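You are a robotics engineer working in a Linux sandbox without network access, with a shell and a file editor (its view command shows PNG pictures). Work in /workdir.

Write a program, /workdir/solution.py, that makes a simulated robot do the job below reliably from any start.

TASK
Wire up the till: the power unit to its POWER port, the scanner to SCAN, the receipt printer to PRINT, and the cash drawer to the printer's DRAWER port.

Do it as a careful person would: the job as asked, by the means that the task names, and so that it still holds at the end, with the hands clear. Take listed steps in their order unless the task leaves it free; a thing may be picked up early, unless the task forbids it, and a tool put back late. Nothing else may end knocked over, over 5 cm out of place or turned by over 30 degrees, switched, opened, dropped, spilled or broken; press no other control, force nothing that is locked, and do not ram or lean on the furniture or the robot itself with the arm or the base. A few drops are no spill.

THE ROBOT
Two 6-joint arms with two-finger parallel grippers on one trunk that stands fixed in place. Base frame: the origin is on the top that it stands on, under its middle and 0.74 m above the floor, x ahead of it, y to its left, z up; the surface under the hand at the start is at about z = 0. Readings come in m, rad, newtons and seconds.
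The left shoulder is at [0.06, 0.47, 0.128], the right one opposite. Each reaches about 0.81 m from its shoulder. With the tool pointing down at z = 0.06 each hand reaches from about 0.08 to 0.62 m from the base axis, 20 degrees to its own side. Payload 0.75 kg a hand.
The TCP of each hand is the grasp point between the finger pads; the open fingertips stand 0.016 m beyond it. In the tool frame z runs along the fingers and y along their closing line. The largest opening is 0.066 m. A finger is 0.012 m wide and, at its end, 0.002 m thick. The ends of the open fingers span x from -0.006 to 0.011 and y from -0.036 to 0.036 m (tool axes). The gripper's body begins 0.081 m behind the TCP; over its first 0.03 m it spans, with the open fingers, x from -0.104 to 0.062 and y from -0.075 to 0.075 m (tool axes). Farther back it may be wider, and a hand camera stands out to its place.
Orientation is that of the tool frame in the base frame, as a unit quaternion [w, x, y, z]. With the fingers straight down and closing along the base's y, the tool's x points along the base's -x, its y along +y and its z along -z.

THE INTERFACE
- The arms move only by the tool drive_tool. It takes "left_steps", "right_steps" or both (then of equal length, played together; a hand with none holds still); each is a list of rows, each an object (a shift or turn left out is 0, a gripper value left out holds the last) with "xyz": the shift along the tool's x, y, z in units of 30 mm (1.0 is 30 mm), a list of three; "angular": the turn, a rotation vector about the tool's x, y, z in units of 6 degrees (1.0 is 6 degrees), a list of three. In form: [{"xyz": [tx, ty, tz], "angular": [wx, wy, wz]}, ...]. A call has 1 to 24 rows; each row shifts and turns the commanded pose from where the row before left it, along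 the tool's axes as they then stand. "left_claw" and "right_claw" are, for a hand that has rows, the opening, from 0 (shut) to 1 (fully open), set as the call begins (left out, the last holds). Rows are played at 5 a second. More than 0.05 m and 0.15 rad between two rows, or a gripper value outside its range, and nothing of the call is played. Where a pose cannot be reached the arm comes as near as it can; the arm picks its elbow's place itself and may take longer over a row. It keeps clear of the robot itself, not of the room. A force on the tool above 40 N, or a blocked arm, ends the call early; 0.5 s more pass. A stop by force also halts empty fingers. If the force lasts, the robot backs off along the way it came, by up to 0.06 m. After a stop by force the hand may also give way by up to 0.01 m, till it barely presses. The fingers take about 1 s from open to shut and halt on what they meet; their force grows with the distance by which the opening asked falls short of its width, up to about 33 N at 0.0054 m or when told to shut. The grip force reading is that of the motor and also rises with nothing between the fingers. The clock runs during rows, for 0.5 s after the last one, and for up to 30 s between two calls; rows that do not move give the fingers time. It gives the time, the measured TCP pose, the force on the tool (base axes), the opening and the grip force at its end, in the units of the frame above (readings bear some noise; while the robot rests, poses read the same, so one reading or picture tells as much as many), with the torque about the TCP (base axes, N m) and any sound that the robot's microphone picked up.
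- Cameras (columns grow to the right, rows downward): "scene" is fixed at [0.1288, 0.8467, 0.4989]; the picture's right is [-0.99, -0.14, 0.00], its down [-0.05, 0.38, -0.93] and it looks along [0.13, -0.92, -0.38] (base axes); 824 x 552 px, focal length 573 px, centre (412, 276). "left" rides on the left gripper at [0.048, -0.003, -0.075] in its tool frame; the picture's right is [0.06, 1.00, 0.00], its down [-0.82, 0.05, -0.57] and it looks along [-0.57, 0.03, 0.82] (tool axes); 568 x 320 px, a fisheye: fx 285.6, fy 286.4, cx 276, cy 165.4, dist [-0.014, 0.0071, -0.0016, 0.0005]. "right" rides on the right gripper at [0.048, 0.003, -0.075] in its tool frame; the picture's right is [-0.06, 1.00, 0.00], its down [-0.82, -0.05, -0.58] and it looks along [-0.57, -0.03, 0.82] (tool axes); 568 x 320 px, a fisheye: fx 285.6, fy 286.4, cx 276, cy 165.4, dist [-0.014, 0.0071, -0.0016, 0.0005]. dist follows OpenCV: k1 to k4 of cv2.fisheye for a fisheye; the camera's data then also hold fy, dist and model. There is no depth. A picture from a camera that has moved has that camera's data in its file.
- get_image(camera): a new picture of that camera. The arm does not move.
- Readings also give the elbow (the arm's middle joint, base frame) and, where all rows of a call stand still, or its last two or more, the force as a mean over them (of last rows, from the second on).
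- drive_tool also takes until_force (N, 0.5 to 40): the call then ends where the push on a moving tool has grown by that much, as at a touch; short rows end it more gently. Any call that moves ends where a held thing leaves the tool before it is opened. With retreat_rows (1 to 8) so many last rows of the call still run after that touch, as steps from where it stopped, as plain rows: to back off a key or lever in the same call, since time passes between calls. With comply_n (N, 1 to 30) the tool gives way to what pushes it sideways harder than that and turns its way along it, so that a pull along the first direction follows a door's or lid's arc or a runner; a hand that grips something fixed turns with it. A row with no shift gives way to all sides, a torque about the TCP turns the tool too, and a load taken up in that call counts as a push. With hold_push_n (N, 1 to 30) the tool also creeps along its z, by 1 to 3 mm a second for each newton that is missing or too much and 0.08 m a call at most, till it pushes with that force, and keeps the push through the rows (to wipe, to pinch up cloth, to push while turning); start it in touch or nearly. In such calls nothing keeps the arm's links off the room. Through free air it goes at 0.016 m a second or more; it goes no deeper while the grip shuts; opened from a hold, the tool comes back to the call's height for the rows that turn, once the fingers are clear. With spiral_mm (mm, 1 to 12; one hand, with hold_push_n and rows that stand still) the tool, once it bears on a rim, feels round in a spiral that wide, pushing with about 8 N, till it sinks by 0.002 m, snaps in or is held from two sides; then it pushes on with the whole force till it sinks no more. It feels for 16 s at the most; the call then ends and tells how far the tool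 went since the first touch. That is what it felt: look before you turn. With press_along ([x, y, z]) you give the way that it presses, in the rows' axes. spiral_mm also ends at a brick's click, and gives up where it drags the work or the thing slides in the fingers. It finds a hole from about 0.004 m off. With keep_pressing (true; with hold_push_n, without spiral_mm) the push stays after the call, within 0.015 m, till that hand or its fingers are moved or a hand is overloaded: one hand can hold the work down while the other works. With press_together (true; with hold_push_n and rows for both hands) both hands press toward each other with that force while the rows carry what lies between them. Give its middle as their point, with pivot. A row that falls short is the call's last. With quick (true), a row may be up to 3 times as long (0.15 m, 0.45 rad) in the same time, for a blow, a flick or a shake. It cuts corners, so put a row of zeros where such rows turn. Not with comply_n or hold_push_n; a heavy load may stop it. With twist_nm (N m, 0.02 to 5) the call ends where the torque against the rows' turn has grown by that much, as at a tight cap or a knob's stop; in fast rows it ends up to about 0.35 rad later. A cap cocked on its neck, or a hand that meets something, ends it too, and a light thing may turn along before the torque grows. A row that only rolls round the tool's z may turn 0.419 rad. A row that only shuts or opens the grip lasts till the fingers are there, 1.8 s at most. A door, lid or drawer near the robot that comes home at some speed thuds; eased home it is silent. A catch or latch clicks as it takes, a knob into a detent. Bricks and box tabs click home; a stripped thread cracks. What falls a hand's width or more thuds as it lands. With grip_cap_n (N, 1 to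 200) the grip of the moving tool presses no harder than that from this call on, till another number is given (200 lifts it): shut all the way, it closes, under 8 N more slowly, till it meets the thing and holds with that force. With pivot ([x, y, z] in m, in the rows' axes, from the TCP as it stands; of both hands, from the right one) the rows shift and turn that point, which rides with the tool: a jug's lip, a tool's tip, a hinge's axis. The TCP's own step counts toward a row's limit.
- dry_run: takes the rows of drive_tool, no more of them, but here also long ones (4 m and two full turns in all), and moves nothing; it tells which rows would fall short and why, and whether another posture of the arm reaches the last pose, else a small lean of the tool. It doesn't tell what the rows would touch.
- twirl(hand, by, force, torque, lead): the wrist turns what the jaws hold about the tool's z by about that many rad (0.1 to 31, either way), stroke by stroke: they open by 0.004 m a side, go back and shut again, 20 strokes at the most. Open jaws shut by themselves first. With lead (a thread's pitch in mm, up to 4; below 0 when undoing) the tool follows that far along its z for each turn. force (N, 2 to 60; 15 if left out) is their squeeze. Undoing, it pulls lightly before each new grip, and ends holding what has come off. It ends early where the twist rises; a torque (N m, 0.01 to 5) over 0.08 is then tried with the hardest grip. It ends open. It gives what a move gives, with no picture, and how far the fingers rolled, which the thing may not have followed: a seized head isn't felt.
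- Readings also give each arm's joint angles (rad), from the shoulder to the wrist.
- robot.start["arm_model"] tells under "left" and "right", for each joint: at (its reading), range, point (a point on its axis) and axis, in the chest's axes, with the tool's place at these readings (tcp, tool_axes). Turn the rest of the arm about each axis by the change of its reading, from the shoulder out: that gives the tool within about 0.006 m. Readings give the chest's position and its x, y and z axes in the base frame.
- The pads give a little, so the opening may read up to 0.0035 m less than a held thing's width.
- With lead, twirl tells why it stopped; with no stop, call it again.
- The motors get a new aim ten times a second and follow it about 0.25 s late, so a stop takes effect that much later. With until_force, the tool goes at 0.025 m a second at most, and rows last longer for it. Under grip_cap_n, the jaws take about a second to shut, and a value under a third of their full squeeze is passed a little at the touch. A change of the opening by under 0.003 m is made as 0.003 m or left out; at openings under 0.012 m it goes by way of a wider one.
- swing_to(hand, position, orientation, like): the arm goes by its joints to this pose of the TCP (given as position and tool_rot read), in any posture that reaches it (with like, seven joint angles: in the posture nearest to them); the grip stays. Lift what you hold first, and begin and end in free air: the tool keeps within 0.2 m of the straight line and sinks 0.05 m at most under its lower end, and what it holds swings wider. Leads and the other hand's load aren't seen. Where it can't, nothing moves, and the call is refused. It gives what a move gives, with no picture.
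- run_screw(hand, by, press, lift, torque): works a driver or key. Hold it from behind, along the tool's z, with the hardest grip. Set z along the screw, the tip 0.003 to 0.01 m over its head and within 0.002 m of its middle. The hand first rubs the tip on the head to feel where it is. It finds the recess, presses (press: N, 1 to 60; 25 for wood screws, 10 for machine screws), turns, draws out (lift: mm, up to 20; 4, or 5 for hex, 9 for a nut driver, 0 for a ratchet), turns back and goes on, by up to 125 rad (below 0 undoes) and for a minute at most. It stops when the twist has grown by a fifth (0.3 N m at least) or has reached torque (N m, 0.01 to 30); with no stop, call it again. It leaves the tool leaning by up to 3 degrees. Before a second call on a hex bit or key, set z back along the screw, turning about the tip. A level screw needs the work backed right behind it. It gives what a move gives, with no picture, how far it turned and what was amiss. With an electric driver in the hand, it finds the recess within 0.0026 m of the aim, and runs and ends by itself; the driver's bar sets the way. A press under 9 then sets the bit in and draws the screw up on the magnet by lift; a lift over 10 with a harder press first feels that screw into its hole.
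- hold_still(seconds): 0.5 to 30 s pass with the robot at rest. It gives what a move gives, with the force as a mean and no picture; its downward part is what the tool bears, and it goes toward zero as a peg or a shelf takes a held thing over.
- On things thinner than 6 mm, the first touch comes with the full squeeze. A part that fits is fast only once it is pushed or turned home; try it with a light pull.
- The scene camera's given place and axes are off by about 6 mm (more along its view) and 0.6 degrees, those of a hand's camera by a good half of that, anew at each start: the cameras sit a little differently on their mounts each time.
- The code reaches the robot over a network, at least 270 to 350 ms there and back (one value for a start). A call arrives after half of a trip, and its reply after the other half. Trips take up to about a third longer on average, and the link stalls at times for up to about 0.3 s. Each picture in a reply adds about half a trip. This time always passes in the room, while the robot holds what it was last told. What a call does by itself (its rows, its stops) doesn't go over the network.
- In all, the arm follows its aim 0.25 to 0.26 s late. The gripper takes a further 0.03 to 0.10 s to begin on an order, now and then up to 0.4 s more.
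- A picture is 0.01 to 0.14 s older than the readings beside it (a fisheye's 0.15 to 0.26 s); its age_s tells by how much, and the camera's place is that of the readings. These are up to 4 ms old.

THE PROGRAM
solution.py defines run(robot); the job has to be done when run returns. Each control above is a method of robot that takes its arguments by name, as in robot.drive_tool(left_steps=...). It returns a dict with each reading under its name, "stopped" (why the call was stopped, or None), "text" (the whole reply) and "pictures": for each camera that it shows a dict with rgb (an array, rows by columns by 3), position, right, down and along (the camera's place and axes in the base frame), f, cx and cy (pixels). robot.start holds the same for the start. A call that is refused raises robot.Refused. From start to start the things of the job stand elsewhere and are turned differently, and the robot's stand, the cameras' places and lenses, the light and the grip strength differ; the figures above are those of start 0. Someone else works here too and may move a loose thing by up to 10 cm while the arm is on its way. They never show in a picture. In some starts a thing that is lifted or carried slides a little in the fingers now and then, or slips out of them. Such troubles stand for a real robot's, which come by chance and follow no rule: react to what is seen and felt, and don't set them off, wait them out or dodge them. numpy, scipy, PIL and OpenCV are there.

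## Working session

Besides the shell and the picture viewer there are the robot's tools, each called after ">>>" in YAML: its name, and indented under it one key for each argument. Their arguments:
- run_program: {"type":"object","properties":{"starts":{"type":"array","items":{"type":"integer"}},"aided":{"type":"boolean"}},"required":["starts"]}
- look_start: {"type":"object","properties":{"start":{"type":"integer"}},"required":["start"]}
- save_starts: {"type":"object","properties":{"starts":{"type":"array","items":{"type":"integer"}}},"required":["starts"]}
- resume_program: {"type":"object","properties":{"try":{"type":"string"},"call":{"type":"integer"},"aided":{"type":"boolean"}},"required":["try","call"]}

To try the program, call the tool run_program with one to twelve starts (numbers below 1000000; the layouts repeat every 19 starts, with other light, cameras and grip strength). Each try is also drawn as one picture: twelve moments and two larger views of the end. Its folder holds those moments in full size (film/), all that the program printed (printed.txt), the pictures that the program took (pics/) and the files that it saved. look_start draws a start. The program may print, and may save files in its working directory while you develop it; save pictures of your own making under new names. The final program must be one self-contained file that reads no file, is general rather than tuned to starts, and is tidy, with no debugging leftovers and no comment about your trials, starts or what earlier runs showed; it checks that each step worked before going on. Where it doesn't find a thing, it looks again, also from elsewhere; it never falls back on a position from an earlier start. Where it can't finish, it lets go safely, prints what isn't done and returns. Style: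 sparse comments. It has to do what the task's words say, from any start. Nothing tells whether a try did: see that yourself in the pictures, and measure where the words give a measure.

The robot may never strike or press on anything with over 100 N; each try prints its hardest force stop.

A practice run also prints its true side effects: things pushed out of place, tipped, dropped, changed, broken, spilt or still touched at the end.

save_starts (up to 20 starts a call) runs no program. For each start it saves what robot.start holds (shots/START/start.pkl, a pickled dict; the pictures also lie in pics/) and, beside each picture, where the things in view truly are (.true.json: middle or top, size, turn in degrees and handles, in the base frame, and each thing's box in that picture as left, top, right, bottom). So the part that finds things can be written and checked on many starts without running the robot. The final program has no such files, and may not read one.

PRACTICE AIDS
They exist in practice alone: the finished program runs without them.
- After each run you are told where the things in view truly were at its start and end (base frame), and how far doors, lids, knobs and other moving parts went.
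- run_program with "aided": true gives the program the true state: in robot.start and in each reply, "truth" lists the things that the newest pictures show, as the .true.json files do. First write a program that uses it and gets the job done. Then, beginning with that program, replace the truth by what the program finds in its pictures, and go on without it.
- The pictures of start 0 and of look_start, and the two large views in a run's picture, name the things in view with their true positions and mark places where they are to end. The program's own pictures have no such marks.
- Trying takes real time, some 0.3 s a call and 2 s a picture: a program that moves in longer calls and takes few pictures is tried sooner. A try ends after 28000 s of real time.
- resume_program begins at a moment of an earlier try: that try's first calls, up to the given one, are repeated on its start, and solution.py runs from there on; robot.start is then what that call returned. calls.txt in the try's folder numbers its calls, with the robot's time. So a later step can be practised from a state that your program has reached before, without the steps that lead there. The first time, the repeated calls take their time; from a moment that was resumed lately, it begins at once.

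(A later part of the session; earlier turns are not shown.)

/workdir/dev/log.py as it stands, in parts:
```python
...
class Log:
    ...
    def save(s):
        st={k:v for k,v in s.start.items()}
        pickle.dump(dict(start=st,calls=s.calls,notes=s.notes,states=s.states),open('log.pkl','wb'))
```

View /workdir/view/s440_end.png

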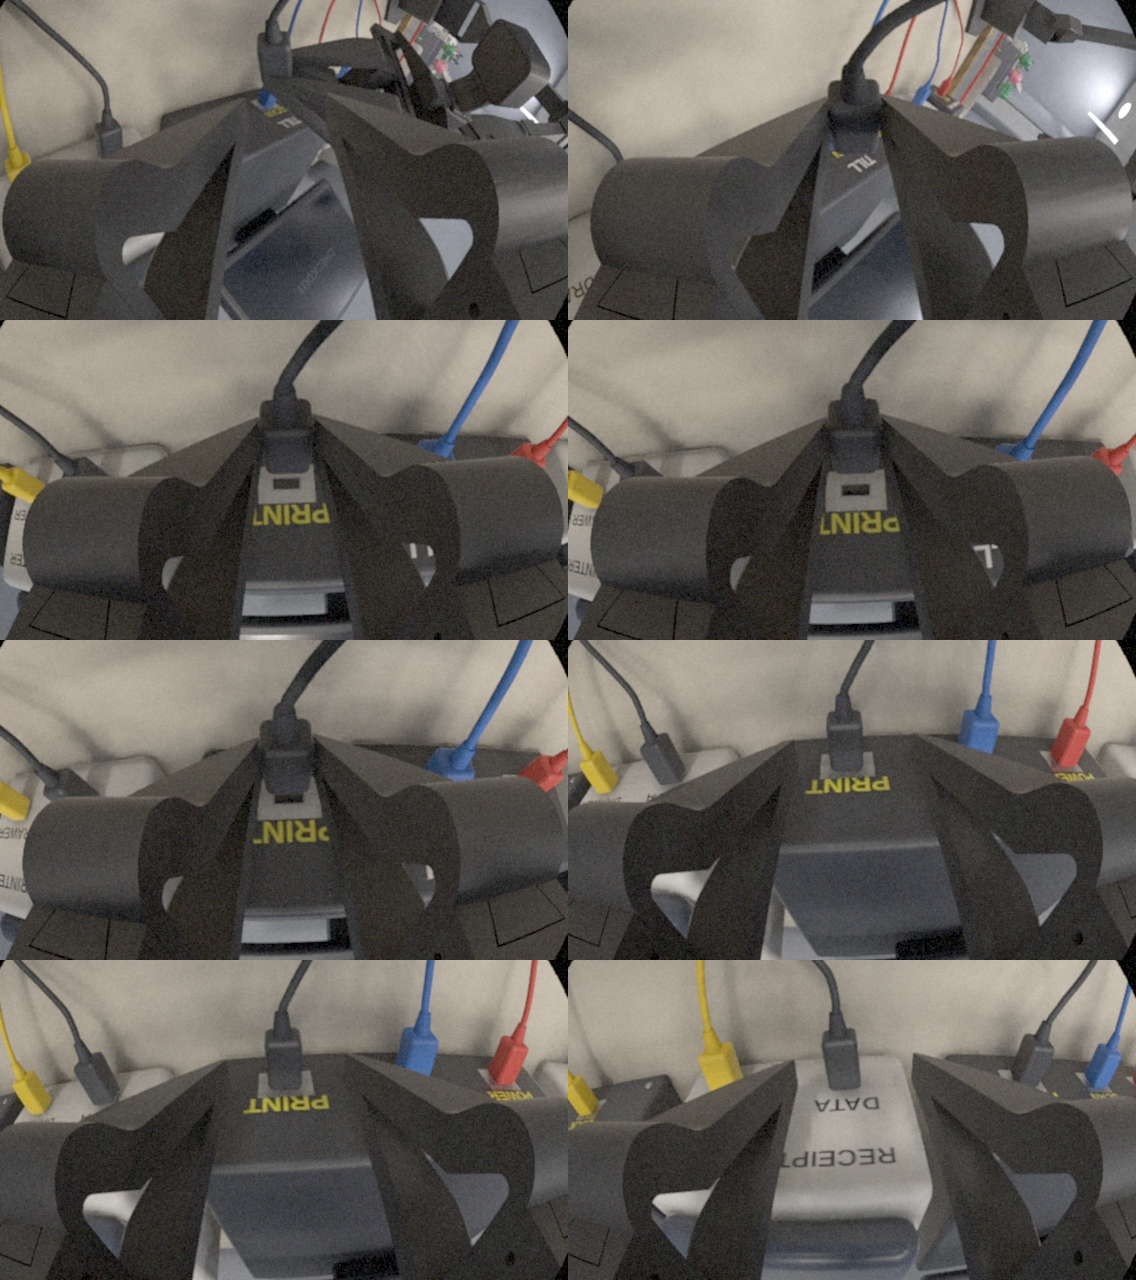

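```bash
cd /workdir/dev && for f in stub.py stubr.py stubr2.py stubx.py rb.sh rx.sh build.sh resume.py; do echo "=== $f"; head -60 $f; done; grep -n "snapped" ../solution.py
```

```text
=== stub.py
import sys,time,traceback; sys.path.insert(0,'/workdir/dev')
from log import Log
import numpy as np
np.set_printoptions(suppress=True,precision=1,linewidth=200,legacy='1.25')
R=None; N=[0]
class Abort(BaseException): pass
def note(*a):
    s=f'[{len(R.calls)}] '+' '.join(('%.4g'%x if isinstance(x,float) else str(x)) for x in a); R.notes.append(s)
    if a[0]=='TROUBLE':
        print(s[:90]); N[0]+=1
        if N[0]>=LIMIT: raise Abort()
_G={'note':note}
exec(compile(SOURCE,'job','exec'),_G)
import hook; hook.attach(_G,lambda:R)
def run(robot):
    global R; R=Log(robot); t=time.process_time(); t0=time.time(); N[0]=0
    try: _G['run'](R)
    except Abort: print('aborted')
    finally:
        R.save(); open('notes.txt','w').write('\n'.join(R.notes)+'\n'); print('cpu',round(time.process_time()-t),'real',round(time.time()-t0))
=== stubr.py
# resumed variant
_run=run
def run(robot):
    global R
    import resume,data,pickle
    name,call=RESUME
    R=Log(robot); N[0]=0
    old=resume.resumed(robot,name,call); job=_G['Job'](data.Fake(data.states(name)['start'])); job.robot=R
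    job.row,job.seated=old.row,dict(old.seated)
    for a,b in zip(job.arms,old.arms):
        a.__dict__.update(b.__dict__); a.held=None
        if b in old.whites: job.whites[a]=old.whites[b]
    job.seated.update(SEATED)
    try:
        for lead in _G['LEADS']: job.connect(*lead)
        job.check_all(); print(job.seated)
    except Abort: print('aborted')
    finally: R.save(); open('notes.txt','w').write('\n'.join(R.notes)+'\n')
=== stubr2.py
# resumed experiment on a logged run
def run(robot):
    global R
    import resume,data,pickle
    name,call=RESUME
    R=Log(robot); N[0]=0
    old=resume.resumed(robot,name,call); job=_G['Job'](data.Fake(data.states(name)['start'])); job.robot=R
    job.row,job.seated=old.row,dict(old.seated)
    for a,b in zip(job.arms,old.arms):
        a.__dict__.update(b.__dict__); a.held=None
        if b in old.whites: job.whites[a]=old.whites[b]
    try: experiment(job,_G)
    except Abort: print('aborted')
    finally: R.save(); open('notes.txt','w').write('\n'.join(R.notes)+'\n')
=== stubx.py
# experiment variant for runs without a log
def run(robot):
    global R
    import pickle,os
    from scipy.spatial.transform import Rotation
    R=Log(robot); N[0]=0; G=_G
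    start=dict(R.hold_still(seconds=0.5))
    start['pictures']={n:R.get_image(camera=n)['pictures'][n] for n in ('left','right')}
    class S: pass
    s=S(); s.start=start; job=G['Job'](s); job.robot=R
    for a in job.arms:
        M=G['shift'](z=0.01)@a.forward(a.q)
        rep=R.swing_to(hand=a.name,position=list(M[:3,3]),orientation=list(np.roll(Rotation.from_matrix(M[:3,:3]).as_quat(),1)),like=list(start[a.name+'_joint angles']))
        a.aim=a.inverse(M); a.read(rep)
    job.seated.update(SEATED)
    cache=f'/workdir/dev/cal_{KEY}.pkl'
    try:
        if os.path.exists(cache):
            job.row,d=pickle.load(open(cache,'rb'))
            for a in job.arms: a.errors,a.eye,job.whites[a]=d[a.name]
        else:
            for a in (job.right,job.left): job.calibrate(a)
            pickle.dump((job.row,{a.name:(a.errors,a.eye,job.whites[a]) for a in job.arms}),open(cache,'wb'))
        note('calib',job.row[:3,3]*1000)
        experiment(job,G)
    except Abort: print('aborted')
    finally: R.save(); open('notes.txt','w').write('\n'.join(R.notes)+'\n')
=== rb.sh
# rb.sh RUN CALL [seated dict] [limit]
cd /workdir; sh dev/build.sh ${4:-5}; (echo "RESUME=('$1',$2); SEATED=${3:-dict()}"; cat dev/stubr.py) >> solution.py
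=== rx.sh
# rx.sh EXPFILE "python settings" ; resume point is found from the start's pictures
cd /workdir; sh dev/build.sh ${3:-8}; (echo "$2"; cat dev/$1 dev/stubr2.py) >> solution.py
=== build.sh
cd /workdir; cat src/?_*.py > dev/job.py
python3 - <<Q
s=open('/workdir/dev/job.py').read(); compile(s,'job','exec')
open('/workdir/solution.py','w').write('LIMIT=${1:-4}\nSOURCE='+repr(s)+'\n'+open('/workdir/dev/stub.py').read())
Q
=== resume.py
from data import *
import st
def resumed(robot,run,call):
    job,L=job_at(run,call); job.robot=robot
    for i,a,P,r in st.aims(L):
        if i>call: break
        arm=getattr(job,a.name); arm.aim=a.q.copy() if r['stopped'] else a.inverse(P[-1])
    for i,s in L['states'].items():
        if i<=call and s['white'] is not None: job.whites[getattr(job,s['arm'])]=s['white']
    return job
734:        self.snapped = False
794:            self.snapped |= 'snap' in reply['text']
1374:        depths, side, self.snapped = [first[0, 3]], np.zeros(3), False
1383:                return self.snapped or tip()[0, 3] > 0.006
1392:            if self.snapped or missed or -arm.force @ axes[:, 0] > 32 or now[0] > HOME[colour] + 0.004:
1395:        return self.snapped or (depths[-1] > 0.006 and not missed)
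```

```bash
cd /workdir && cat > solution.py <<'E'
def run(robot):
    print(robot.start['text'][:1500])
E
```

```text
(no output)
```

>>> resume_program:
  try: "runs/073_start440"
  call: 796

```text
start 440: the program ran to its end; ended at 1364 s after 0 calls; force stops 1, the hardest at 44 N; side effects: wj black lead a is still touched; picture: runs/074_start440/film.png
truly, at the start (base frame, m): red lead middle [0.236, 0.061, 0.003]; red plug middle [0.255, 0.284, 0.008], turned -5.0 degrees; red plug middle [0.216, -0.163, 0.008], turned 175.0 degrees; yellow lead middle [0.154, -0.087, 0.003]; yellow plug middle [0.163, 0.139, 0.008], turned -2.0 degrees; yellow plug middle [0.145, -0.312, 0.008], turned 178.0 degrees; blue lead middle [0.111, 0.109, 0.003]; blue plug middle [0.153, 0.329, 0.008], turned -12.0 degrees; blue plug middle [0.082, -0.112, 0.008], turned 174.0 degrees; black lead middle [0.043, -0.118, 0.003]; black plug middle [0.075, 0.104, 0.008], turned -8.0 degrees; black plug middle [0.012, -0.34, 0.008], turned 172.0 degrees
truly, at the end (base frame, m): red lead middle [0.163, 0.259, 0.014]; red plug middle [0.267, 0.385, 0.032], turned -90.0 degrees; red plug middle [0.267, 0.145, 0.032], turned -90.0 degrees; yellow lead middle [0.152, -0.219, 0.015]; yellow plug middle [0.269, -0.168, 0.032], turned -91.0 degrees; yellow plug middle [0.269, -0.3, 0.032], turned -90.0 degrees; blue lead middle [0.156, 0.17, 0.016]; blue plug middle [0.267, 0.27, 0.032], turned -89.0 degrees; blue plug middle [0.267, 0.075, 0.032], turned -89.0 degrees; black lead middle [0.166, -0.076, 0.026]; black plug middle [0.266, 0.005, 0.034], turned 90.0 degrees; black plug middle [0.266, -0.103, 0.032], turned -87.0 degrees; front fence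 middle [0.238, 0.594, 0.029], turned 0.0 degrees; lane divider middle [0.268, 0.642, 0.038], turned -90.0 degrees; fittings block middle [0.238, 0.642, 0.01], turned -90.0 degrees; price ticket middle [0.163, 0.66, 0.03], turned -90.0 degrees
time: 1363.6
left_position: [0.2344, 0.4228, 0.2376]
left_tool_rot: [0.008, 0.155, 0.988, 0.01]
left_ft_force: [1.4, -0.3, 0.5]
left_moment: [-0.02, 0.0, -0.05]
left_finger_gap: 0.0268
left_finger_force: 0.1
left_joint angles: [0.288, -0.6, 0.0, 2.079, -0.021, 1.651, -0.026]
left_elbow: [-0.055, 0.5038, 0.4092]
right_position: [0.2593, 0.0132, 0.0537]
right_tool_rot: [0.297, -0.001, 0.955, 0.002]
right_ft_force: [-15.6, 4.1, -2.6]
right_moment: [0.06, 0.18, -0.03]
right_finger_gap: 0.0158
right_finger_force: 32.8
right_joint angles: [1.395, 0.593, 0.0, 1.408, -0.67, 1.117, 1.689]
right_elbow: [0.0981, -0.256, 0.343]
right joints allow a turn about the tool's z of: [1.222, -4.712]
chest position: [0.0001, 0.0001, 0.128]
chest axes: [[1.0, 0.0, 0.0], [0.0, 1.0, 0.0], [0.0, 0.0, 1.0]]
heard: snap
stops so far: 1, the hardest at 44 N
```

```bash
cd /workdir && cp dev/final_v6.py solution.py
```

```text
(no output)
```

```bash
cd /workdir && cat > solution.py <<'E'
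import numpy as np
from scipy.spatial.transform import Rotation
def run(robot):
    r = robot.start
    R = Rotation.from_quat(np.roll(r['right_tool_rot'], -1)).as_matrix()
    step = R.T @ np.array([-0.004, 0, 0]) / 0.03
    for i in range(14):
        r = robot.drive_tool(right_steps=[{'xyz': list(step)}, {}, {}])
        heard = [l for l in r['text'].split('\n') if 'heard' in l]
        print(i, np.round(r['right_position'], 4), np.round(r['right_ft_force'], 1), r['right_finger_gap'], r['stopped'], heard)
E
```

```text
(no output)
```

>>> resume_program:
  try: "runs/073_start440"
  call: 796

```text
start 440: the program ran to its end; ended at 1384 s after 14 calls; force stops 0; side effects: wj black lead a is still touched; picture: runs/075_start440/film.png
truly, at the start (base frame, m): red lead middle [0.236, 0.061, 0.003]; red plug middle [0.255, 0.284, 0.008], turned -5.0 degrees; red plug middle [0.216, -0.163, 0.008], turned 175.0 degrees; yellow lead middle [0.154, -0.087, 0.003]; yellow plug middle [0.163, 0.139, 0.008], turned -2.0 degrees; yellow plug middle [0.145, -0.312, 0.008], turned 178.0 degrees; blue lead middle [0.111, 0.109, 0.003]; blue plug middle [0.153, 0.329, 0.008], turned -12.0 degrees; blue plug middle [0.082, -0.112, 0.008], turned 174.0 degrees; black lead middle [0.043, -0.118, 0.003]; black plug middle [0.075, 0.104, 0.008], turned -8.0 degrees; black plug middle [0.012, -0.34, 0.008], turned 172.0 degrees
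truly, at the end (base frame, m): red lead middle [0.163, 0.259, 0.014]; red plug middle [0.267, 0.385, 0.032], turned -90.0 degrees; red plug middle [0.267, 0.145, 0.032], turned -90.0 degrees; yellow lead middle [0.152, -0.219, 0.015]; yellow plug middle [0.269, -0.168, 0.032], turned -91.0 degrees; yellow plug middle [0.269, -0.3, 0.032], turned -90.0 degrees; blue lead middle [0.156, 0.17, 0.016]; blue plug middle [0.267, 0.27, 0.032], turned -89.0 degrees; blue plug middle [0.267, 0.075, 0.032], turned -89.0 degrees; black lead middle [0.166, -0.077, 0.025]; black plug middle [0.266, 0.004, 0.033], turned 92.0 degrees; black plug middle [0.266, -0.103, 0.032], turned -87.0 degrees; front fence middle [0.238, 0.594, 0.029], turned 0.0 degrees; lane divider middle [0.268, 0.642, 0.038], turned -90.0 degrees; fittings block middle [0.238, 0.642, 0.01], turned -90.0 degrees; price ticket middle [0.163, 0.66, 0.03], turned -90.0 degrees
0 [0.2596 0.0131 0.0537] [-14.2   7.9  -4. ] 0.0158 None []
1 [0.2597 0.0131 0.0537] [-12.4  11.4  -3.2] 0.0158 None []
2 [0.2598 0.0131 0.0536] [-10.1  14.1  -4.8] 0.0158 None []
3 [0.2598 0.0131 0.0536] [-7.  16.3 -7.6] 0.0158 None []
4 [0.2597 0.013  0.0536] [-6.3 18.5 -9.3] 0.0158 None []
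5 [0.2597 0.013  0.0537] [-4.8 18.4 -9.9] 0.0158 None []
6 [0.2597 0.0129 0.0537] [-2.2 21.8 -9.6] 0.0158 None []
7 [0.2596 0.0129 0.0537] [ -0.2  23.4 -11.4] 0.0161 None []
8 [0.2595 0.0129 0.0537] [  2.9  25.2 -12.3] 0.0161 None []
9 [0.2594 0.0128 0.0537] [  4.4  27.5 -12.8] 0.0161 None []
10 [0.2594 0.0128 0.0537] [  4.   24.1 -14.9] 0.0161 None []
11 [0.2593 0.0127 0.0537] [  7.5  28.3 -14.8] 0.0163 None []
12 [0.259  0.0127 0.0536] [  7.8  28.1 -14. ] 0.0165 None []
13 [0.2587 0.0125 0.0536] [  9.3  28.7 -13.7] 0.0167 None []
```

```bash
cd /workdir && cp dev/final_v6.py solution.py && cmp dev/final_v6.py solution.py
```

```text
(no output)
```

```bash
cd /workdir && python3 - <<'E'
from PIL import Image, ImageDraw
fs=['559_right','563_right','567_right','572_right','578_right','582_right','584_right','586_right','600_right','609_left','614_left','618_left']
ims=[Image.open(f'runs/073_start440/pics/{f}.png').convert('RGB') for f in fs]
w,h=ims[0].size
S=Image.new('RGB',(w*3,h*4))
for i,(f,im) in enumerate(zip(fs,ims)):
    im=im.point(lambda v:int(255*(v/255)**0.6))
    ImageDraw.Draw(im).text((5,5),f,fill=(255,0,0))
    S.paste(im,((i%3)*w,(i//3)*h))
S.save('view/s440_stop.png')
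E
cat runs/073_start440/pics/586_right.json | cut -c1-600; echo; sed -n 520,600p runs/073_start440/calls.txt | tr '\n' ';'
```

```text
{"position": [0.1668, -0.1574, 0.0884], "right": [0.0292, 0.999, 0.0343], "down": [0.3639, -0.0426, 0.9304], "along": [0.931, -0.0146, -0.3647], "f": 285.6, "cx": 276.0, "cy": 165.4, "fy": 286.4, "dist": [-0.014, 0.0071, -0.0016, 0.0005], "model": "fisheye", "age_s": 0.236}

520 883.1 s drive_tool;521 884.6 s drive_tool;522 886.3 s drive_tool;523 888.4 s drive_tool;524 890.0 s drive_tool;525 890.4 s get_image;526 891.9 s drive_tool;527 894.4 s drive_tool;528 895.7 s drive_tool;529 896.0 s get_image;530 898.1 s drive_tool;531 898.5 s get_image;532 900.6 s drive_tool;533 901.0 s get_image;534 903.0 s drive_tool;535 904.5 s drive_tool;536 906.0 s drive_tool;537 907.4 s drive_tool;538 908.8 s drive_tool;539 911.8 s drive_tool;540 913.3 s drive_tool;541 914.9 s drive_tool;542 916.8 s drive_tool;543 918.0 s drive_tool;544 919.5 s drive_tool;545 921.0 s drive_tool;546 921.4 s get_image;547 922.9 s drive_tool;548 926.2 s drive_tool;549 927.4 s drive_tool;550 927.8 s dry_run;551 929.6 s drive_tool;552 930.9 s drive_tool;553 932.8 s drive_tool;554 934.5 s drive_tool;555 934.9 s get_image;556 935.5 s dry_run;557 936.8 s drive_tool;558 938.5 s drive_tool;559 940.0 s drive_tool;560 940.3 s get_image;561 941.9 s drive_tool;562 943.5 s drive_tool;563 945.0 s drive_tool;564 945.4 s get_image;565 946.9 s drive_tool;566 948.3 s drive_tool;567 949.8 s drive_tool;568 950.1 s get_image;569 951.9 s drive_tool;570 956.0 s drive_tool;571 957.5 s drive_tool;572 958.8 s drive_tool;573 963.7 s drive_tool;574 965.8 s drive_tool;575 966.2 s get_image;576 967.7 s drive_tool;577 969.0 s drive_tool;578 970.5 s drive_tool;579 970.9 s get_image;580 972.4 s drive_tool;581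 973.7 s drive_tool;582 975.1 s drive_tool;583 975.5 s get_image;584 977.3 s drive_tool;585 979.2 s drive_tool;586 980.7 s drive_tool;587 981.1 s get_image;588 982.6 s drive_tool;589 983.9 s drive_tool;590 985.4 s drive_tool;591 985.8 s get_image;592 987.3 s drive_tool;593 989.4 s drive_tool;594 989.8 s get_image;595 992.5 s drive_tool;596 993.7 s drive_tool;597 995.0 s drive_tool;598 999.2 s drive_tool;599 1000.7 s drive_tool;600 1001.1 s get_image;
```

View /workdir/view/s440_stop.png

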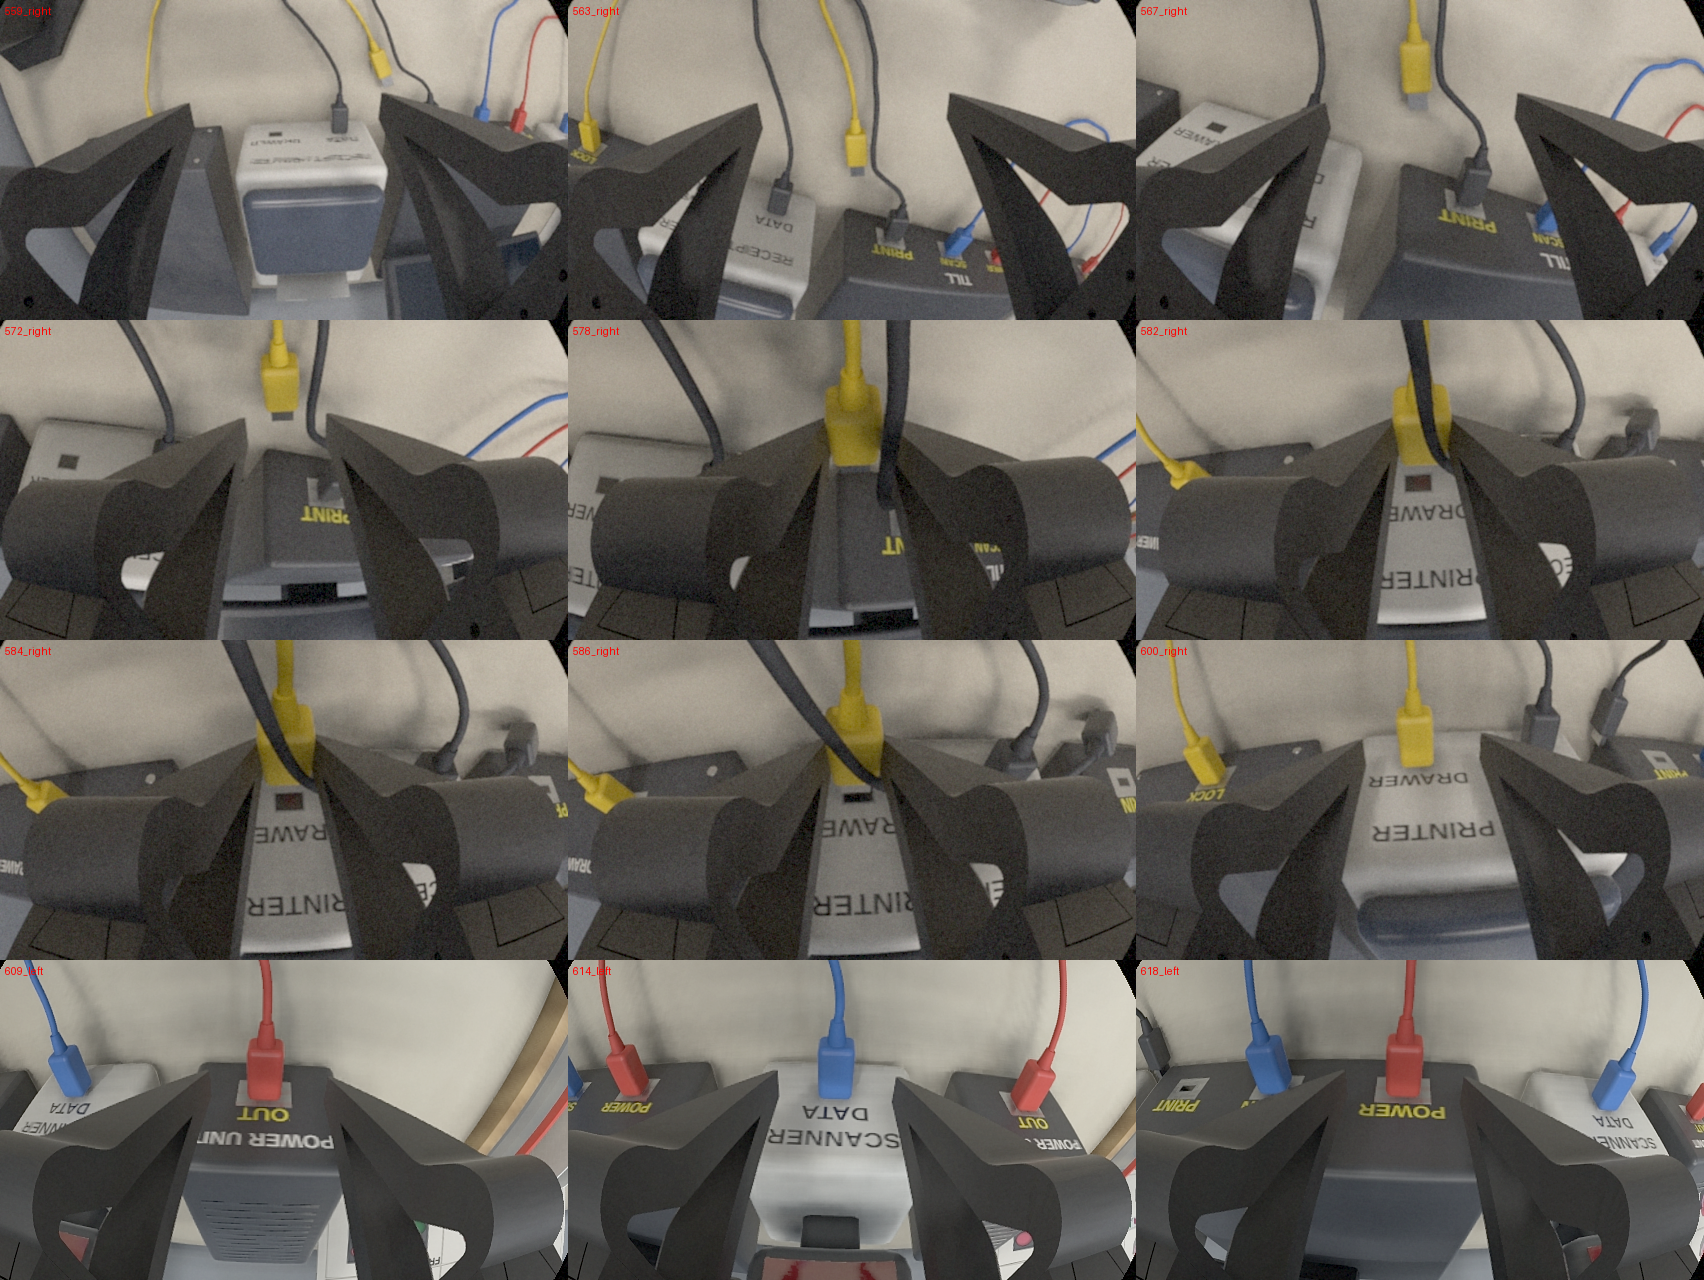

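```bash
cd /workdir && python3 - <<'E'
from PIL import Image, ImageDraw
fs=['486_right','492_right','498_right','502_right','514_right','516_right','518_right','520_right','536_right','538_right','543_right','549_right']
ims=[Image.open(f'runs/073_start440/pics/{f}.png').convert('RGB') for f in fs]
w,h=ims[0].size
S=Image.new('RGB',(w*3,h*4))
for i,(f,im) in enumerate(zip(fs,ims)):
    im=im.point(lambda v:int(255*(v/255)**0.6))
    ImageDraw.Draw(im).text((5,5),f,fill=(255,0,0))
    S.paste(im,((i%3)*w,(i//3)*h))
S.save('view/s440_stop0.png')
E
sed -n 440,522p runs/073_start440/calls.txt | sed 's/drive_tool/d/;s/get_image/IMG/' | tr '\n' ';'
```

```text
440 747.6 s d;441 749.3 s d;442 749.7 s IMG;443 750.5 s dry_run;444 751.6 s d;445 757.3 s d;446 759.3 s d;447 760.4 s d;448 760.8 s IMG;449 762.8 s d;450 763.2 s IMG;451 765.2 s d;452 765.6 s IMG;453 767.5 s d;454 769.0 s d;455 770.4 s d;456 771.9 s d;457 773.3 s d;458 776.5 s d;459 777.9 s d;460 779.6 s d;461 781.4 s d;462 782.9 s d;463 783.3 s IMG;464 785.7 s d;465 786.1 s IMG;466 790.3 s d;467 790.6 s IMG;468 793.1 s d;469 793.4 s IMG;470 796.7 s d;471 798.2 s d;472 799.8 s d;473 801.3 s d;474 803.0 s d;475 804.6 s d;476 806.7 s d;477 807.9 s d;478 810.0 s d;479 813.1 s d;480 815.7 s d;481 817.6 s d;482 819.4 s d;483 823.1 s d;484 823.4 s IMG;485 826.7 s d;486 827.1 s IMG;487 830.3 s d;488 830.6 s IMG;489 833.6 s d;490 836.3 s d;491 836.7 s IMG;492 838.5 s d;493 840.0 s d;494 841.6 s d;495 843.7 s d;496 845.4 s d;497 845.8 s IMG;498 847.4 s d;499 850.2 s d;500 852.2 s d;501 853.8 s d;502 855.8 s d;503 857.1 s d;504 859.6 s d;505 861.0 s d;506 861.4 s IMG;507 863.6 s d;508 865.3 s d;509 866.8 s d;510 867.1 s IMG;511 869.6 s d;512 871.0 s d;513 872.5 s d;514 872.9 s IMG;515 875.9 s d;516 877.2 s d;517 879.4 s d;518 880.9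 s d;519 881.2 s IMG;520 883.1 s d;521 884.6 s d;522 886.3 s d;
```

View /workdir/view/s440_stop0.png

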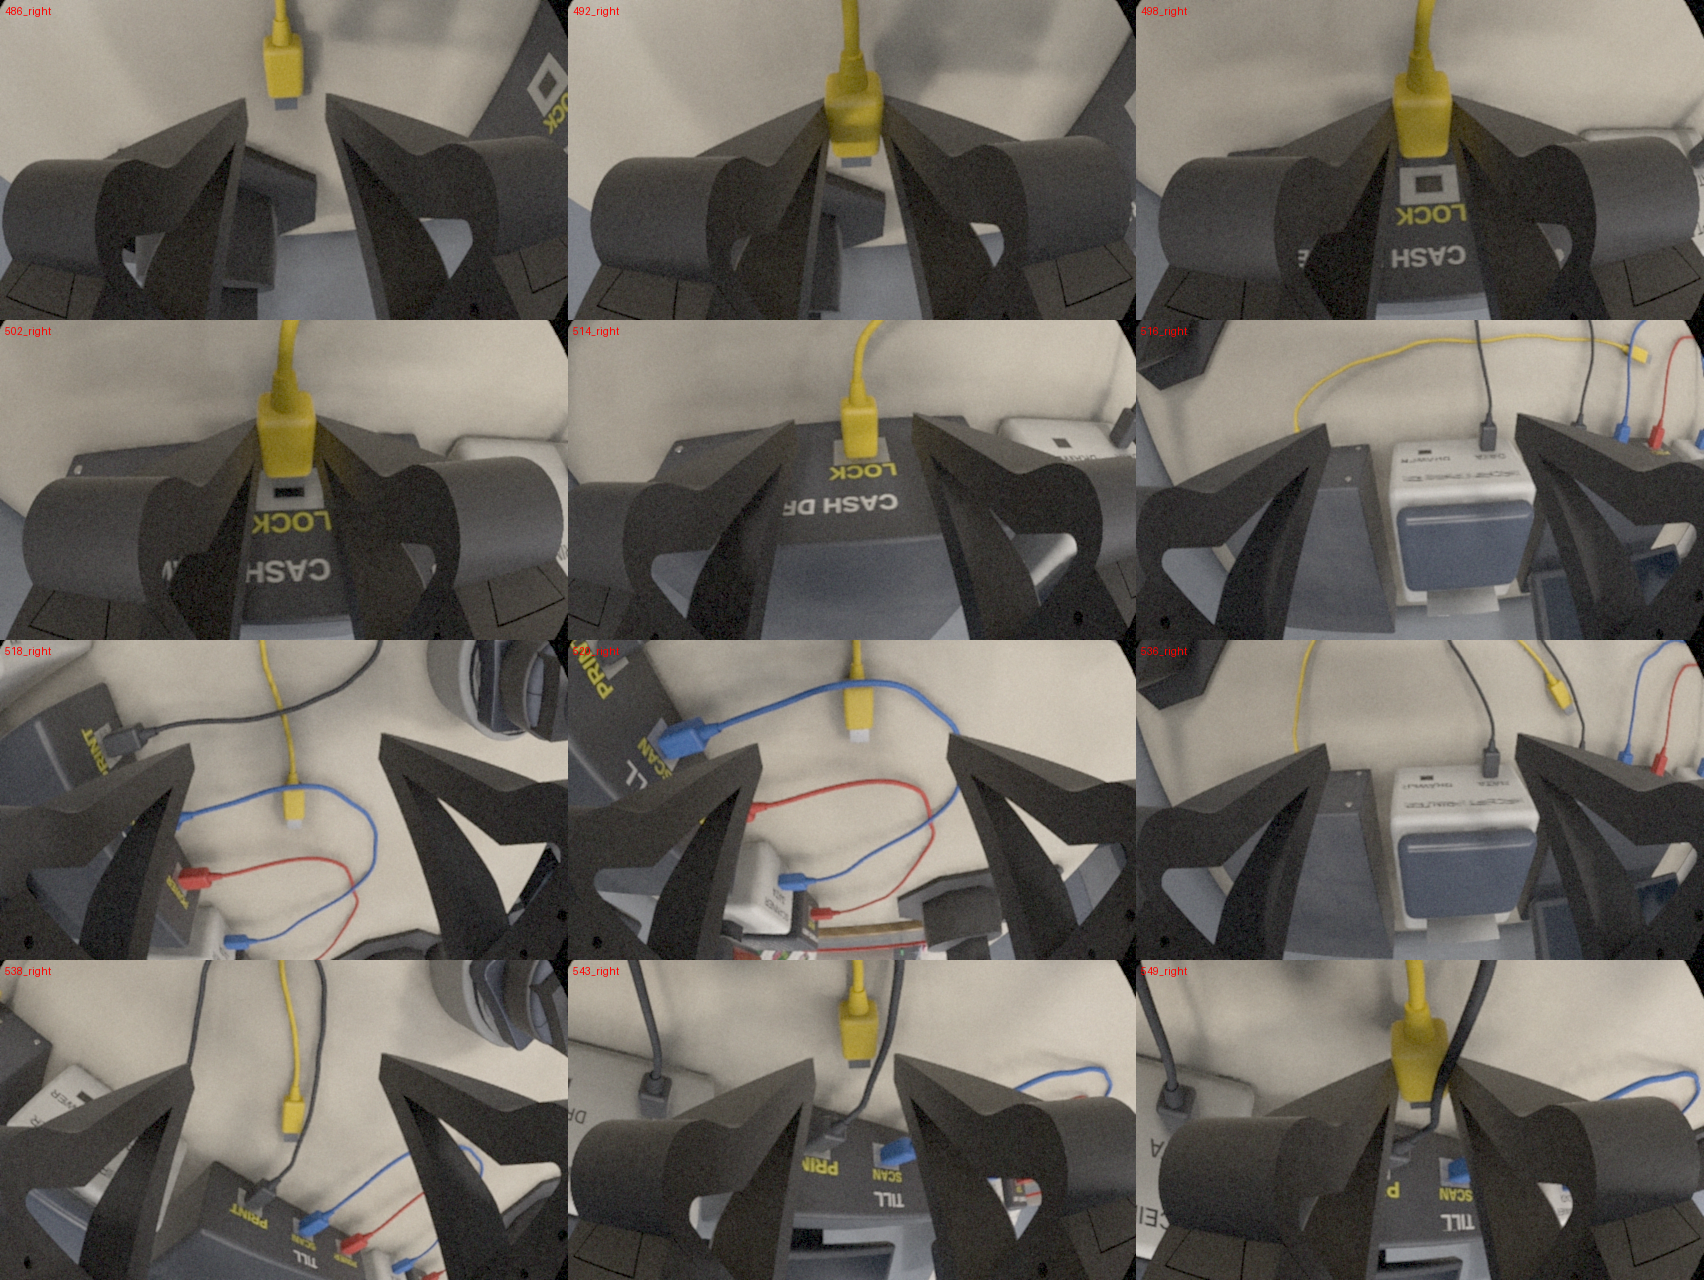

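```bash
cd /workdir && sed -n 40,82p solution.py; sed -n 278,560p solution.py
```

```text
    return np.r_[M[:3, 3], Rotation.from_matrix(M[:3, :3]).as_rotvec()]


def tool_pose(x, y, z, yaw=0.0, tilt=0.0, lean=0.0):
    """Fingers down, then tilted towards the heading `yaw` and leant about it (degrees)."""
    R = rot(2, np.radians(yaw)) @ rot(0, np.radians(lean)) @ rot(1, -np.radians(tilt))
    return frame(R @ np.diag([-1.0, 1, -1]), (x, y, z))


def heading(M):
    return np.degrees(np.arctan2(M[1, 0], M[0, 0]))


def jacobian(f, v, step=1e-6):
    r = f(v)
    return r, np.stack([(f(v + step * e) - r) / step for e in np.eye(len(v))], -1)


# ---------------------------------------------------------------- pictures


def camera_pose(pic):
    u, _, v = np.linalg.svd(np.array([pic['right'], pic['down'], pic['along']]).T)
    return frame(u @ v, pic['position'])


def project(pic, X):
    r = np.hypot(X[..., 0], X[..., 1]) + 1e-12
    t = np.arctan2(r, X[..., 2])
    k, t2 = pic['dist'], t * t
    s = t * (1 + t2 * (k[0] + t2 * (k[1] + t2 * (k[2] + t2 * k[3])))) / r
    return np.stack([pic['cx'] + pic['f'] * s * X[..., 0], pic['cy'] + pic['fy'] * s * X[..., 1]], -1)


def sample(image, uv, how=cv2.INTER_LINEAR):
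    uv = uv.astype('f4')
    return cv2.remap(image, uv[..., 0], uv[..., 1], how)


def blur(image, sigma):
    return cv2.GaussianBlur(image, (0, 0), sigma)


    return max(filter(None, fits), key=lambda fit: fit[2], default=None)


# ---------------------------------------------------------------- plugs
# Plug frame: origin in the middle of the body, x towards the tip, z up.
BODY, ROUNDING = np.array([0.030, 0.017, 0.015]), 0.003
TIP = {'red': 0.010, 'blue': 0.010, 'black': 0.010, 'yellow': 0.014}
LYING, CABLE = BODY[2] / 2, 0.002
HULL = np.array([np.array(corner) * (BODY / 2 - ROUNDING + ROUNDING * (rot(2, a) @ rot(1, -b))[:, 0])
                 for corner in itertools.product((1, -1), repeat=3)
                 for a, b in itertools.product(np.linspace(0, np.pi / 2, 5), repeat=2)])
BOX = HULL[::6]
STEM = BOX * (0.6, 0.3, 0.33) - (0.022, 0, 0)
NOSE = BOX * (0.4, 0.85, 0.5) + (0.02, 0, 0)
SLIDES = [frame(rot(1, pitch), (x / 1000, 0, z / 1000))
          for x, z in ((0, 0), (5, 0), (-5, 0), (0, 3), (0, 6), (0, -3)) for pitch in (0, 0.25, -0.25)]


def likeness(rgb, colour):
    """From 0 to 1, in a picture balanced so that the counter is grey at 170."""
    r, g, b = np.moveaxis(rgb + 4.0, -1, 0)
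    total = r + g + b
    if colour == 'red':
        return np.clip(((r - np.maximum(g, b)) / total - 0.05) / 0.13, 0, 1)
    if colour == 'yellow':
        return np.clip(((np.minimum(r, g) - b) / total - 0.06) / 0.11, 0, 1)
    if colour == 'blue':
        return np.clip(np.minimum(((b - r) / total - 0.09) / 0.13, (b - r - 10) / 16), 0, 1)
    return np.clip(np.log(480 / total) / 1.5, 0, 1) * np.clip(2.5 - np.ptp(rgb, axis=-1) / (total / 3 + 30) / 0.2, 0, 1)


def silhouette(pic, M, *solids):
    """The pixels that convex solids cover, given in the frame M."""
    mask = np.zeros(pic['gray'].shape, 'u1')
    for points in solids:
        X = apply(inv(pic['camera']) @ M, points)
        if X[:, 2].min() > 0.02:
            cv2.fillConvexPoly(mask, cv2.convexHull(project(pic, X).round().astype('i4')), 1)
    return mask


def lead_cover(pic, colour):
    """How far each pixel shows a lead of this colour; shadows and tints do not count."""
    return np.clip((likeness(pic['balanced'], colour).astype('f4') - 0.55) / 0.2, 0, 1)


def other_leads(pic, colour, but=None):
    return np.max([lead_cover(pic, c) for c in TIP if c not in (colour, but)], 0)


def unhidden(pic, colour):
    """The picture with what other coloured leads hide marked as unseen."""
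    hidden = cv2.dilate((other_leads(pic, colour, 'black') > 0.3).astype('u1'), np.ones((3, 3), 'u1'))
    return dict(pic, free=pic['free'] & 1 - hidden, in_view=pic['free'])


def finger_outline(side, gap):
    """Corners of a finger as the hand's camera sees it, in tool axes."""
    corners = np.array([(-22.4, 5.3, -45), (-0.6, -0.7, 15), (9.5, -0.6, 15), (20.9, 25.3, -42)]) / 1000
    return (corners + [0, gap / 2, 0]) * [1, side, 1]


def finger_mask(pic, camera_in_tool, gap):
    v, u = np.indices(pic['gray'].shape)
    mask = (np.hypot(u - pic['cx'], v - pic['cy']) > 1.07 * pic['f']).astype('u1')
    for side in (1, -1):
        root = np.array([(0.0183, gap / 2 + 0.0194, -0.029), (0.027, gap / 2 + 0.032, -0.045),
                         (0.03, 0.1, -0.06), (-0.04, 0.1, -0.1)])
        corners = np.vstack([finger_outline(side, gap)[:3], root * [1, side, 1]])
        border = np.vstack([np.linspace(a, b, 12) for a, b in zip(corners, np.roll(corners, -1, 0))])
        cv2.fillPoly(mask, [project(pic, apply(inv(camera_in_tool), border)).round().astype('i4')], 1)
    return cv2.dilate(mask, np.ones((5, 5), 'u1'))


def with_normals(pic, M, points, tangents):
    uv = project(pic, apply(M, points))
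    t = project(pic, apply(M, points + 0.05 * tangents)) - uv
    return uv, t[:, ::-1] * [1, -1] / (norm(t, axis=1, keepdims=True) + 1e-12)


def plug_outline(pic, M, hull=HULL, step=0.0012):
    """Points on the silhouette of a plug at M in the camera's frame, their pixels and outward normals."""
    distance = norm(M[:3, 3])
    view = M[:3, 3] / distance
    across = np.cross([0, 1, 0], view)
    X = apply(M, hull)
    flat = X @ np.c_[across, np.cross(view, across)] / norm(across) / (X @ view)[:, None] * distance
    ring = cv2.convexHull(flat.astype('f4'), returnPoints=False)[:, 0]
    ring = np.r_[ring, ring[0]]
    length = np.r_[0, np.cumsum(norm(np.diff(flat[ring], axis=0), axis=1))]
    before, points, after = (np.stack([np.interp((np.arange(0, length[-1], step) + d) % length[-1], length, v)
                                       for v in hull[ring].T], -1) for d in (-step / 3, 0, step / 3))
    uv, normals = with_normals(pic, M, points, after - before)
    normals *= np.sign(((uv - uv.mean(0)) * normals).sum(1))[:, None]
    stem = project(pic, apply(M, np.outer(np.linspace(-0.014, -0.045, 14), [1, 0, 0])))
    keep = norm(uv[:, None] - stem, axis=-1).min(1) > 0.0048 * pic['f'] / distance
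    keep &= (sample(pic['free'], uv[None], cv2.INTER_NEAREST)[0] > 0)
    return points[keep], uv[keep], normals[keep]


def find_edges(image, uv, normals, reach, colour):
    """Where the colour ends along each normal, and how surely."""
    t = np.arange(-reach - 3, reach + 3.01, 0.5)
    along = normals[:, ::-1] * [-1, 1]
    profile = sum(sample(image, (uv + k * along)[:, None] + t[:, None] * normals[:, None]) for k in (-1, 0, 1)) / 3
    like = likeness(profile, colour)
    score = (norm(profile[:, 8:-4] - profile[:, 4:-8], axis=-1) * like[:, 2:-10]
             * np.clip(like[:, 2:-10] - like[:, 10:-2], 0, 1) * np.exp(-0.5 * (t[6:-6] / (reach + 1)) ** 2))
    i, k = np.arange(len(uv)), score.argmax(1)
    window = profile[i[:, None], k[:, None] + np.arange(2, 11)]
    step = window[:, 0] - window[:, -1]
    contrast = norm(step, axis=1)
    inside = np.clip(np.einsum('nkc,nc->nk', window - window[:, -1:], step) / (contrast[:, None] ** 2 + 1e-6), 0, 1)
    edges = uv + (t[k + 2] + 0.5 * (inside.sum(1) - 0.5))[:, None] * normals
    return edges, (score[i, k] > 5) * np.clip(contrast / 50, 0, 1)


def fit_outline(pic, guess, sigma, outline, colour, reaches):
    """Moves a thing (pose in the camera's frame) onto its edges: (pose, length of the outline that fits, share)."""
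    prior, v = np.array(sigma, float) ** -2, np.zeros(6)
    for reach in reaches:
        points, uv, normals = outline(pic, guess @ from_vector(v))
        if len(points) < 8:
            return guess, 0, 0.0
        edges, sure = find_edges(pic['balanced'], uv, normals, reach, colour)

        def misses(v):
            return ((project(pic, apply(guess @ from_vector(v), points)) - edges) * normals).sum(1)

        for _ in range(3):
            r, J = jacobian(misses, v)
            w = sure / (1 + (r / (0.3 * reach)) ** 2) ** 2 / (0.4 * reach) ** 2
            v = v - np.linalg.solve(J.T * w @ J + np.diag(prior), J.T * w @ r + prior * v)
    good = (abs(misses(v)) < 1) & (sure > 0.2)
    return guess @ from_vector(v), int(good.sum()), good.mean()


def judge_held(pic, M, colour):
    """How many points of a held plug's outline the picture bears out, and how many it contradicts."""
    points, uv, normals = plug_outline(pic, M)
    if len(points) < 8:
        return 0, 0
    (near, sure), (far, seen) = (find_edges(pic['balanced'], uv, normals, reach, colour) for reach in (2, 9))
    good = (abs(((near - uv) * normals).sum(1)) < 1) & (sure > 0.2)
    # The front edge can merge with the hole or a dark housing behind it.
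    merged = np.where(seen > 0.2, (((far - uv) * normals).sum(1) > 0) & (points[:, 0] > 0), colour == 'black')
    return int(good.sum()), int(np.sum(~good & ~merged))


def fit_held(pic, colour, guess):
    """A plug in the fingers that may have slid from `guess` (camera frame): its pose and how well that fits."""
    M = fit_outline(pic, guess, (0.001, 0.001, 0.001, 0.01, 0.02, 0.004), plug_outline, colour, (6, 4, 2, 2))[0]
    good, bad = judge_held(pic, M, colour)
    fits = [(good - bad + 3, M, good - bad)]
    for slide in SLIDES if bad > 3 or good < 28 else ():
        sigma = (0.003, 0.001, 0.002, 0.03, 0.08, 0.01)
        M = fit_outline(pic, guess @ slide, sigma, plug_outline, colour, (10, 6, 3, 2, 2))[0]
        support, slid = np.subtract(*judge_held(pic, M, colour)), to_vector(inv(guess) @ M)
        fits.append((support - 1000 * norm(slid[:3]) - 20 * abs(slid[4]), M, support))
    return max(fits, key=lambda fit: fit[0])[1:]


def fit_plugged(pic, colour, seat):
    """The pose of a plug that is home at `seat` (camera frame) or hangs part way out; None if there is none."""
    mouth = shift(BODY[0] / 2 + 0.004)
    straight = [shift(-out) for out in (0, 0.004, 0.008)]
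    askew = [shift(-out) @ mouth @ frame(rot(2, yaw) @ rot(1, droop)) @ inv(mouth)
             for out, yaw, droop in itertools.product((0.005, 0.009), (0, 0.15, -0.15), (0, -0.2))]
    for starts, sigma, least in ((straight, (0.003, 0.001, 0.0005, 0.01, 0.03, 0.03), 0.45),
                                 (askew, (0.003, 0.002, 0.001, 0.05, 0.08, 0.08), 0.55)):
        fits = [fit_outline(pic, seat @ start, sigma, plug_outline, colour, (6, 4, 3, 2)) for start in starts]
        M, _, share = max(fits, key=lambda fit: fit[1])
        if share > least:
            return M
    return None


def from_above(pic, xs, ys, z):
    """Pixels of a level grid, and which of them the camera sees well."""
    X, Y = np.meshgrid(xs, ys, indexing='ij')
    points = np.stack([X, Y, np.full_like(X, z)], -1)
    uv = project(pic, apply(inv(pic['camera']), points))
    distance = norm(points - pic['camera'][:3, 3], axis=-1)
    return uv, (sample(pic['free'], uv, cv2.INTER_NEAREST) > 0) & (distance < min(0.5, 2.6 * pic['camera'][2, 3]))


def stem_contrast(pic, like, M):
    """How clearly the strain relief stands out behind a plug at M; None if it is hidden."""
    X = inv(pic['camera']) @ M
    axis = apply(X, np.outer(np.linspace(-0.020, -0.040, 15), [1, 0, 0]))
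    across = np.cross(X[:3, 0], X[:3, 3])
    uv = project(pic, axis + np.array([0, -0.0058, 0.0058])[:, None, None] * across / norm(across))
    free, in_view = (sample(pic[mask], uv, cv2.INTER_NEAREST) for mask in ('free', 'in_view'))
    seen = np.flatnonzero(free[0] & in_view.all(0))[:8]
    middle, left, right = sample(like, uv)[:, seen]
    return np.mean(middle - 0.7 * np.minimum(left, right) - 0.3 * np.maximum(left, right)) if len(seen) > 2 else None


def best_cover(pic, like, place):
    """The lying plug near `place` whose body and strain relief cover the colour best: (overlap, pose)."""
    to_camera = inv(pic['camera'])
    centre = apply(to_camera, place)
    pixel = norm(centre) / pic['f']
    half, play = int(0.036 / pixel), int(0.008 / pixel)
    corner = project(pic, centre).round() - half
    grid = corner - play + np.stack(np.meshgrid(*[np.arange(2 * (half + play) + 1)] * 2), -1)
    free = sample(pic['free'], grid, cv2.INTER_NEAREST).astype('f4')
    seen = sample(like, grid, cv2.INTER_NEAREST) * free

    def filled(part):
        total, area = (cv2.matchTemplate(image, part.astype('f4'), cv2.TM_CCORR) for image in (seen, free))
        return total / (area + 0.1 * part.sum() + 1)

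    tries = []
    for angle in np.radians(np.arange(0, 360, 10)):
        M = frame(rot(2, angle), place)
        body, stem, tip = parts = np.zeros((3, 2 * half + 1, 2 * half + 1), 'u1')
        for part, points in zip(parts, (BOX, STEM, NOSE)):
            uv = project(pic, apply(to_camera @ M, points)) - corner
            cv2.fillConvexPoly(part, cv2.convexHull((16 * uv).astype('i4')), 1, 8, 4)
        wide = int(0.004 / pixel) * 2 + 1
        rim = cv2.dilate(body, np.ones((wide, wide), 'u1')) > (body | stem | tip)
        score = filled(body) + 0.4 * filled(stem > body) - filled(rim)
        r, c = np.unravel_index(score.argmax(), score.shape)
        tries.append((score[r, c], M, (c - play, r - play)))
    overlap, M, offset = max(tries, key=lambda t: t[0])
    rates = jacobian(lambda v: project(pic, apply(to_camera, place + np.r_[v, 0])), np.zeros(2))[1]
    return overlap, shift(*np.linalg.solve(rates, offset)) @ M


def fit_lying(pic, colour, guess):
    """A plug that lies flat, on its side or askew near `guess`: its pose, and how much of its outline fits."""
    level, fits = rot(2, np.radians(heading(guess))), []
    starts = [(frame(level, (*guess[:2, 3], BODY[2 - on_side] / 2)), on_side, (0.03, 0.05)) for on_side in (0, 1)]
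    starts += [(frame(level @ rot(0, roll), (*guess[:2, 3], LYING + 0.003)), 0, (0.2, 0.15)) for roll in (0.3, -0.3)]
    for start, on_side, tumble in starts + [(guess, 0, (0.1, 0.1))] * int(guess[2, 2] < 0.98):
        outline = functools.partial(plug_outline, hull=HULL[:, (0, 1 + on_side, 2 - on_side)])
        sigma = (0.004, 0.004, 0.002, *tumble, 0.2)
        M, count, share = fit_outline(pic, inv(pic['camera']) @ start, sigma, outline, colour, (5, 3, 2, 2))
        fits.append((pic['camera'] @ M, share * min(1, count / 35) - 0.15 * bool(fits)))
        if fits[0][1] > 0.85:
            break
    return max(fits, key=lambda fit: fit[1])


def blobs(pic, like, colour, front):
    """Places before the devices where a colour covers about as much as a plug does."""
    xs, ys = np.arange(-0.09, front, 0.0015), np.arange(-0.62, 0.62, 0.0015)
    uv, seen = from_above(pic, xs, ys, LYING)
    crossed = cv2.dilate((sample(other_leads(pic, colour), uv) > 0.3).astype('u1'), np.ones((3, 3), 'u1'))
    for level in (0.75, 0.6, 0.42) if colour == 'black' else (0.5,):
        area = ((sample(like, uv) > level) & seen).astype('u1')
        area |= crossed & cv2.morphologyEx(area, cv2.MORPH_CLOSE, np.ones((7, 7), 'u1'), borderValue=0)
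        depth = 0.0015 * cv2.distanceTransform(area, cv2.DIST_L2, 5)
        count, labels, stats, middles = cv2.connectedComponentsWithStats((depth > 0.0058).astype('u1'))
        for k in range(1, count):
            if stats[k, 2:4].max() < 35 and depth[labels == k].max() < 0.018:
                yield np.array([xs[0] + 0.0015 * middles[k, 1], ys[0] + 0.0015 * middles[k, 0], LYING])


def find_plugs(pic, colour, front, expected=None):
    """The plugs of a colour that lie in view before the devices; an expected one may be less distinct."""
    like = likeness(pic['balanced'], colour).astype('f4')
    places = [(place, 0.58) for place in blobs(pic, like, colour, front)]
    if expected is not None:
        places.append((np.r_[expected[:2, 3], LYING], 0.4))
    pic, plugs = unhidden(pic, colour), []
    for place, least in places:
        if any(norm(M[:3, 3] - place) < 0.014 for M in plugs):
            continue
        overlap, guess = best_cover(pic, like, place)
        if overlap < 0.35:
            continue
        guesses = [guess, expected] if expected is not None and norm(expected[:3, 3] - place) < 0.014 else [guess]
        M = max((fit_lying(pic, colour, G) for G in guesses), key=lambda fit: fit[1])[0]
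        M = max(M, M @ frame(rot(2, np.pi)), key=lambda P: stem_contrast(pic, like, P) or 0.2)
        M, share = fit_lying(pic, colour, M)
        known = expected is not None and norm((M - expected)[:2, 3]) < 0.012 and M[:3, 0] @ expected[:3, 0] > 0.9
        distinct = (share > least and (stem_contrast(pic, like, M) or 0) > 0.28) or (known and share > 0.6)
        if distinct and all(norm((P - M)[:3, 3]) > 0.014 for P in plugs):
            plugs.append(M)
    return plugs
# ---------------------------------------------------------------- the arms
```

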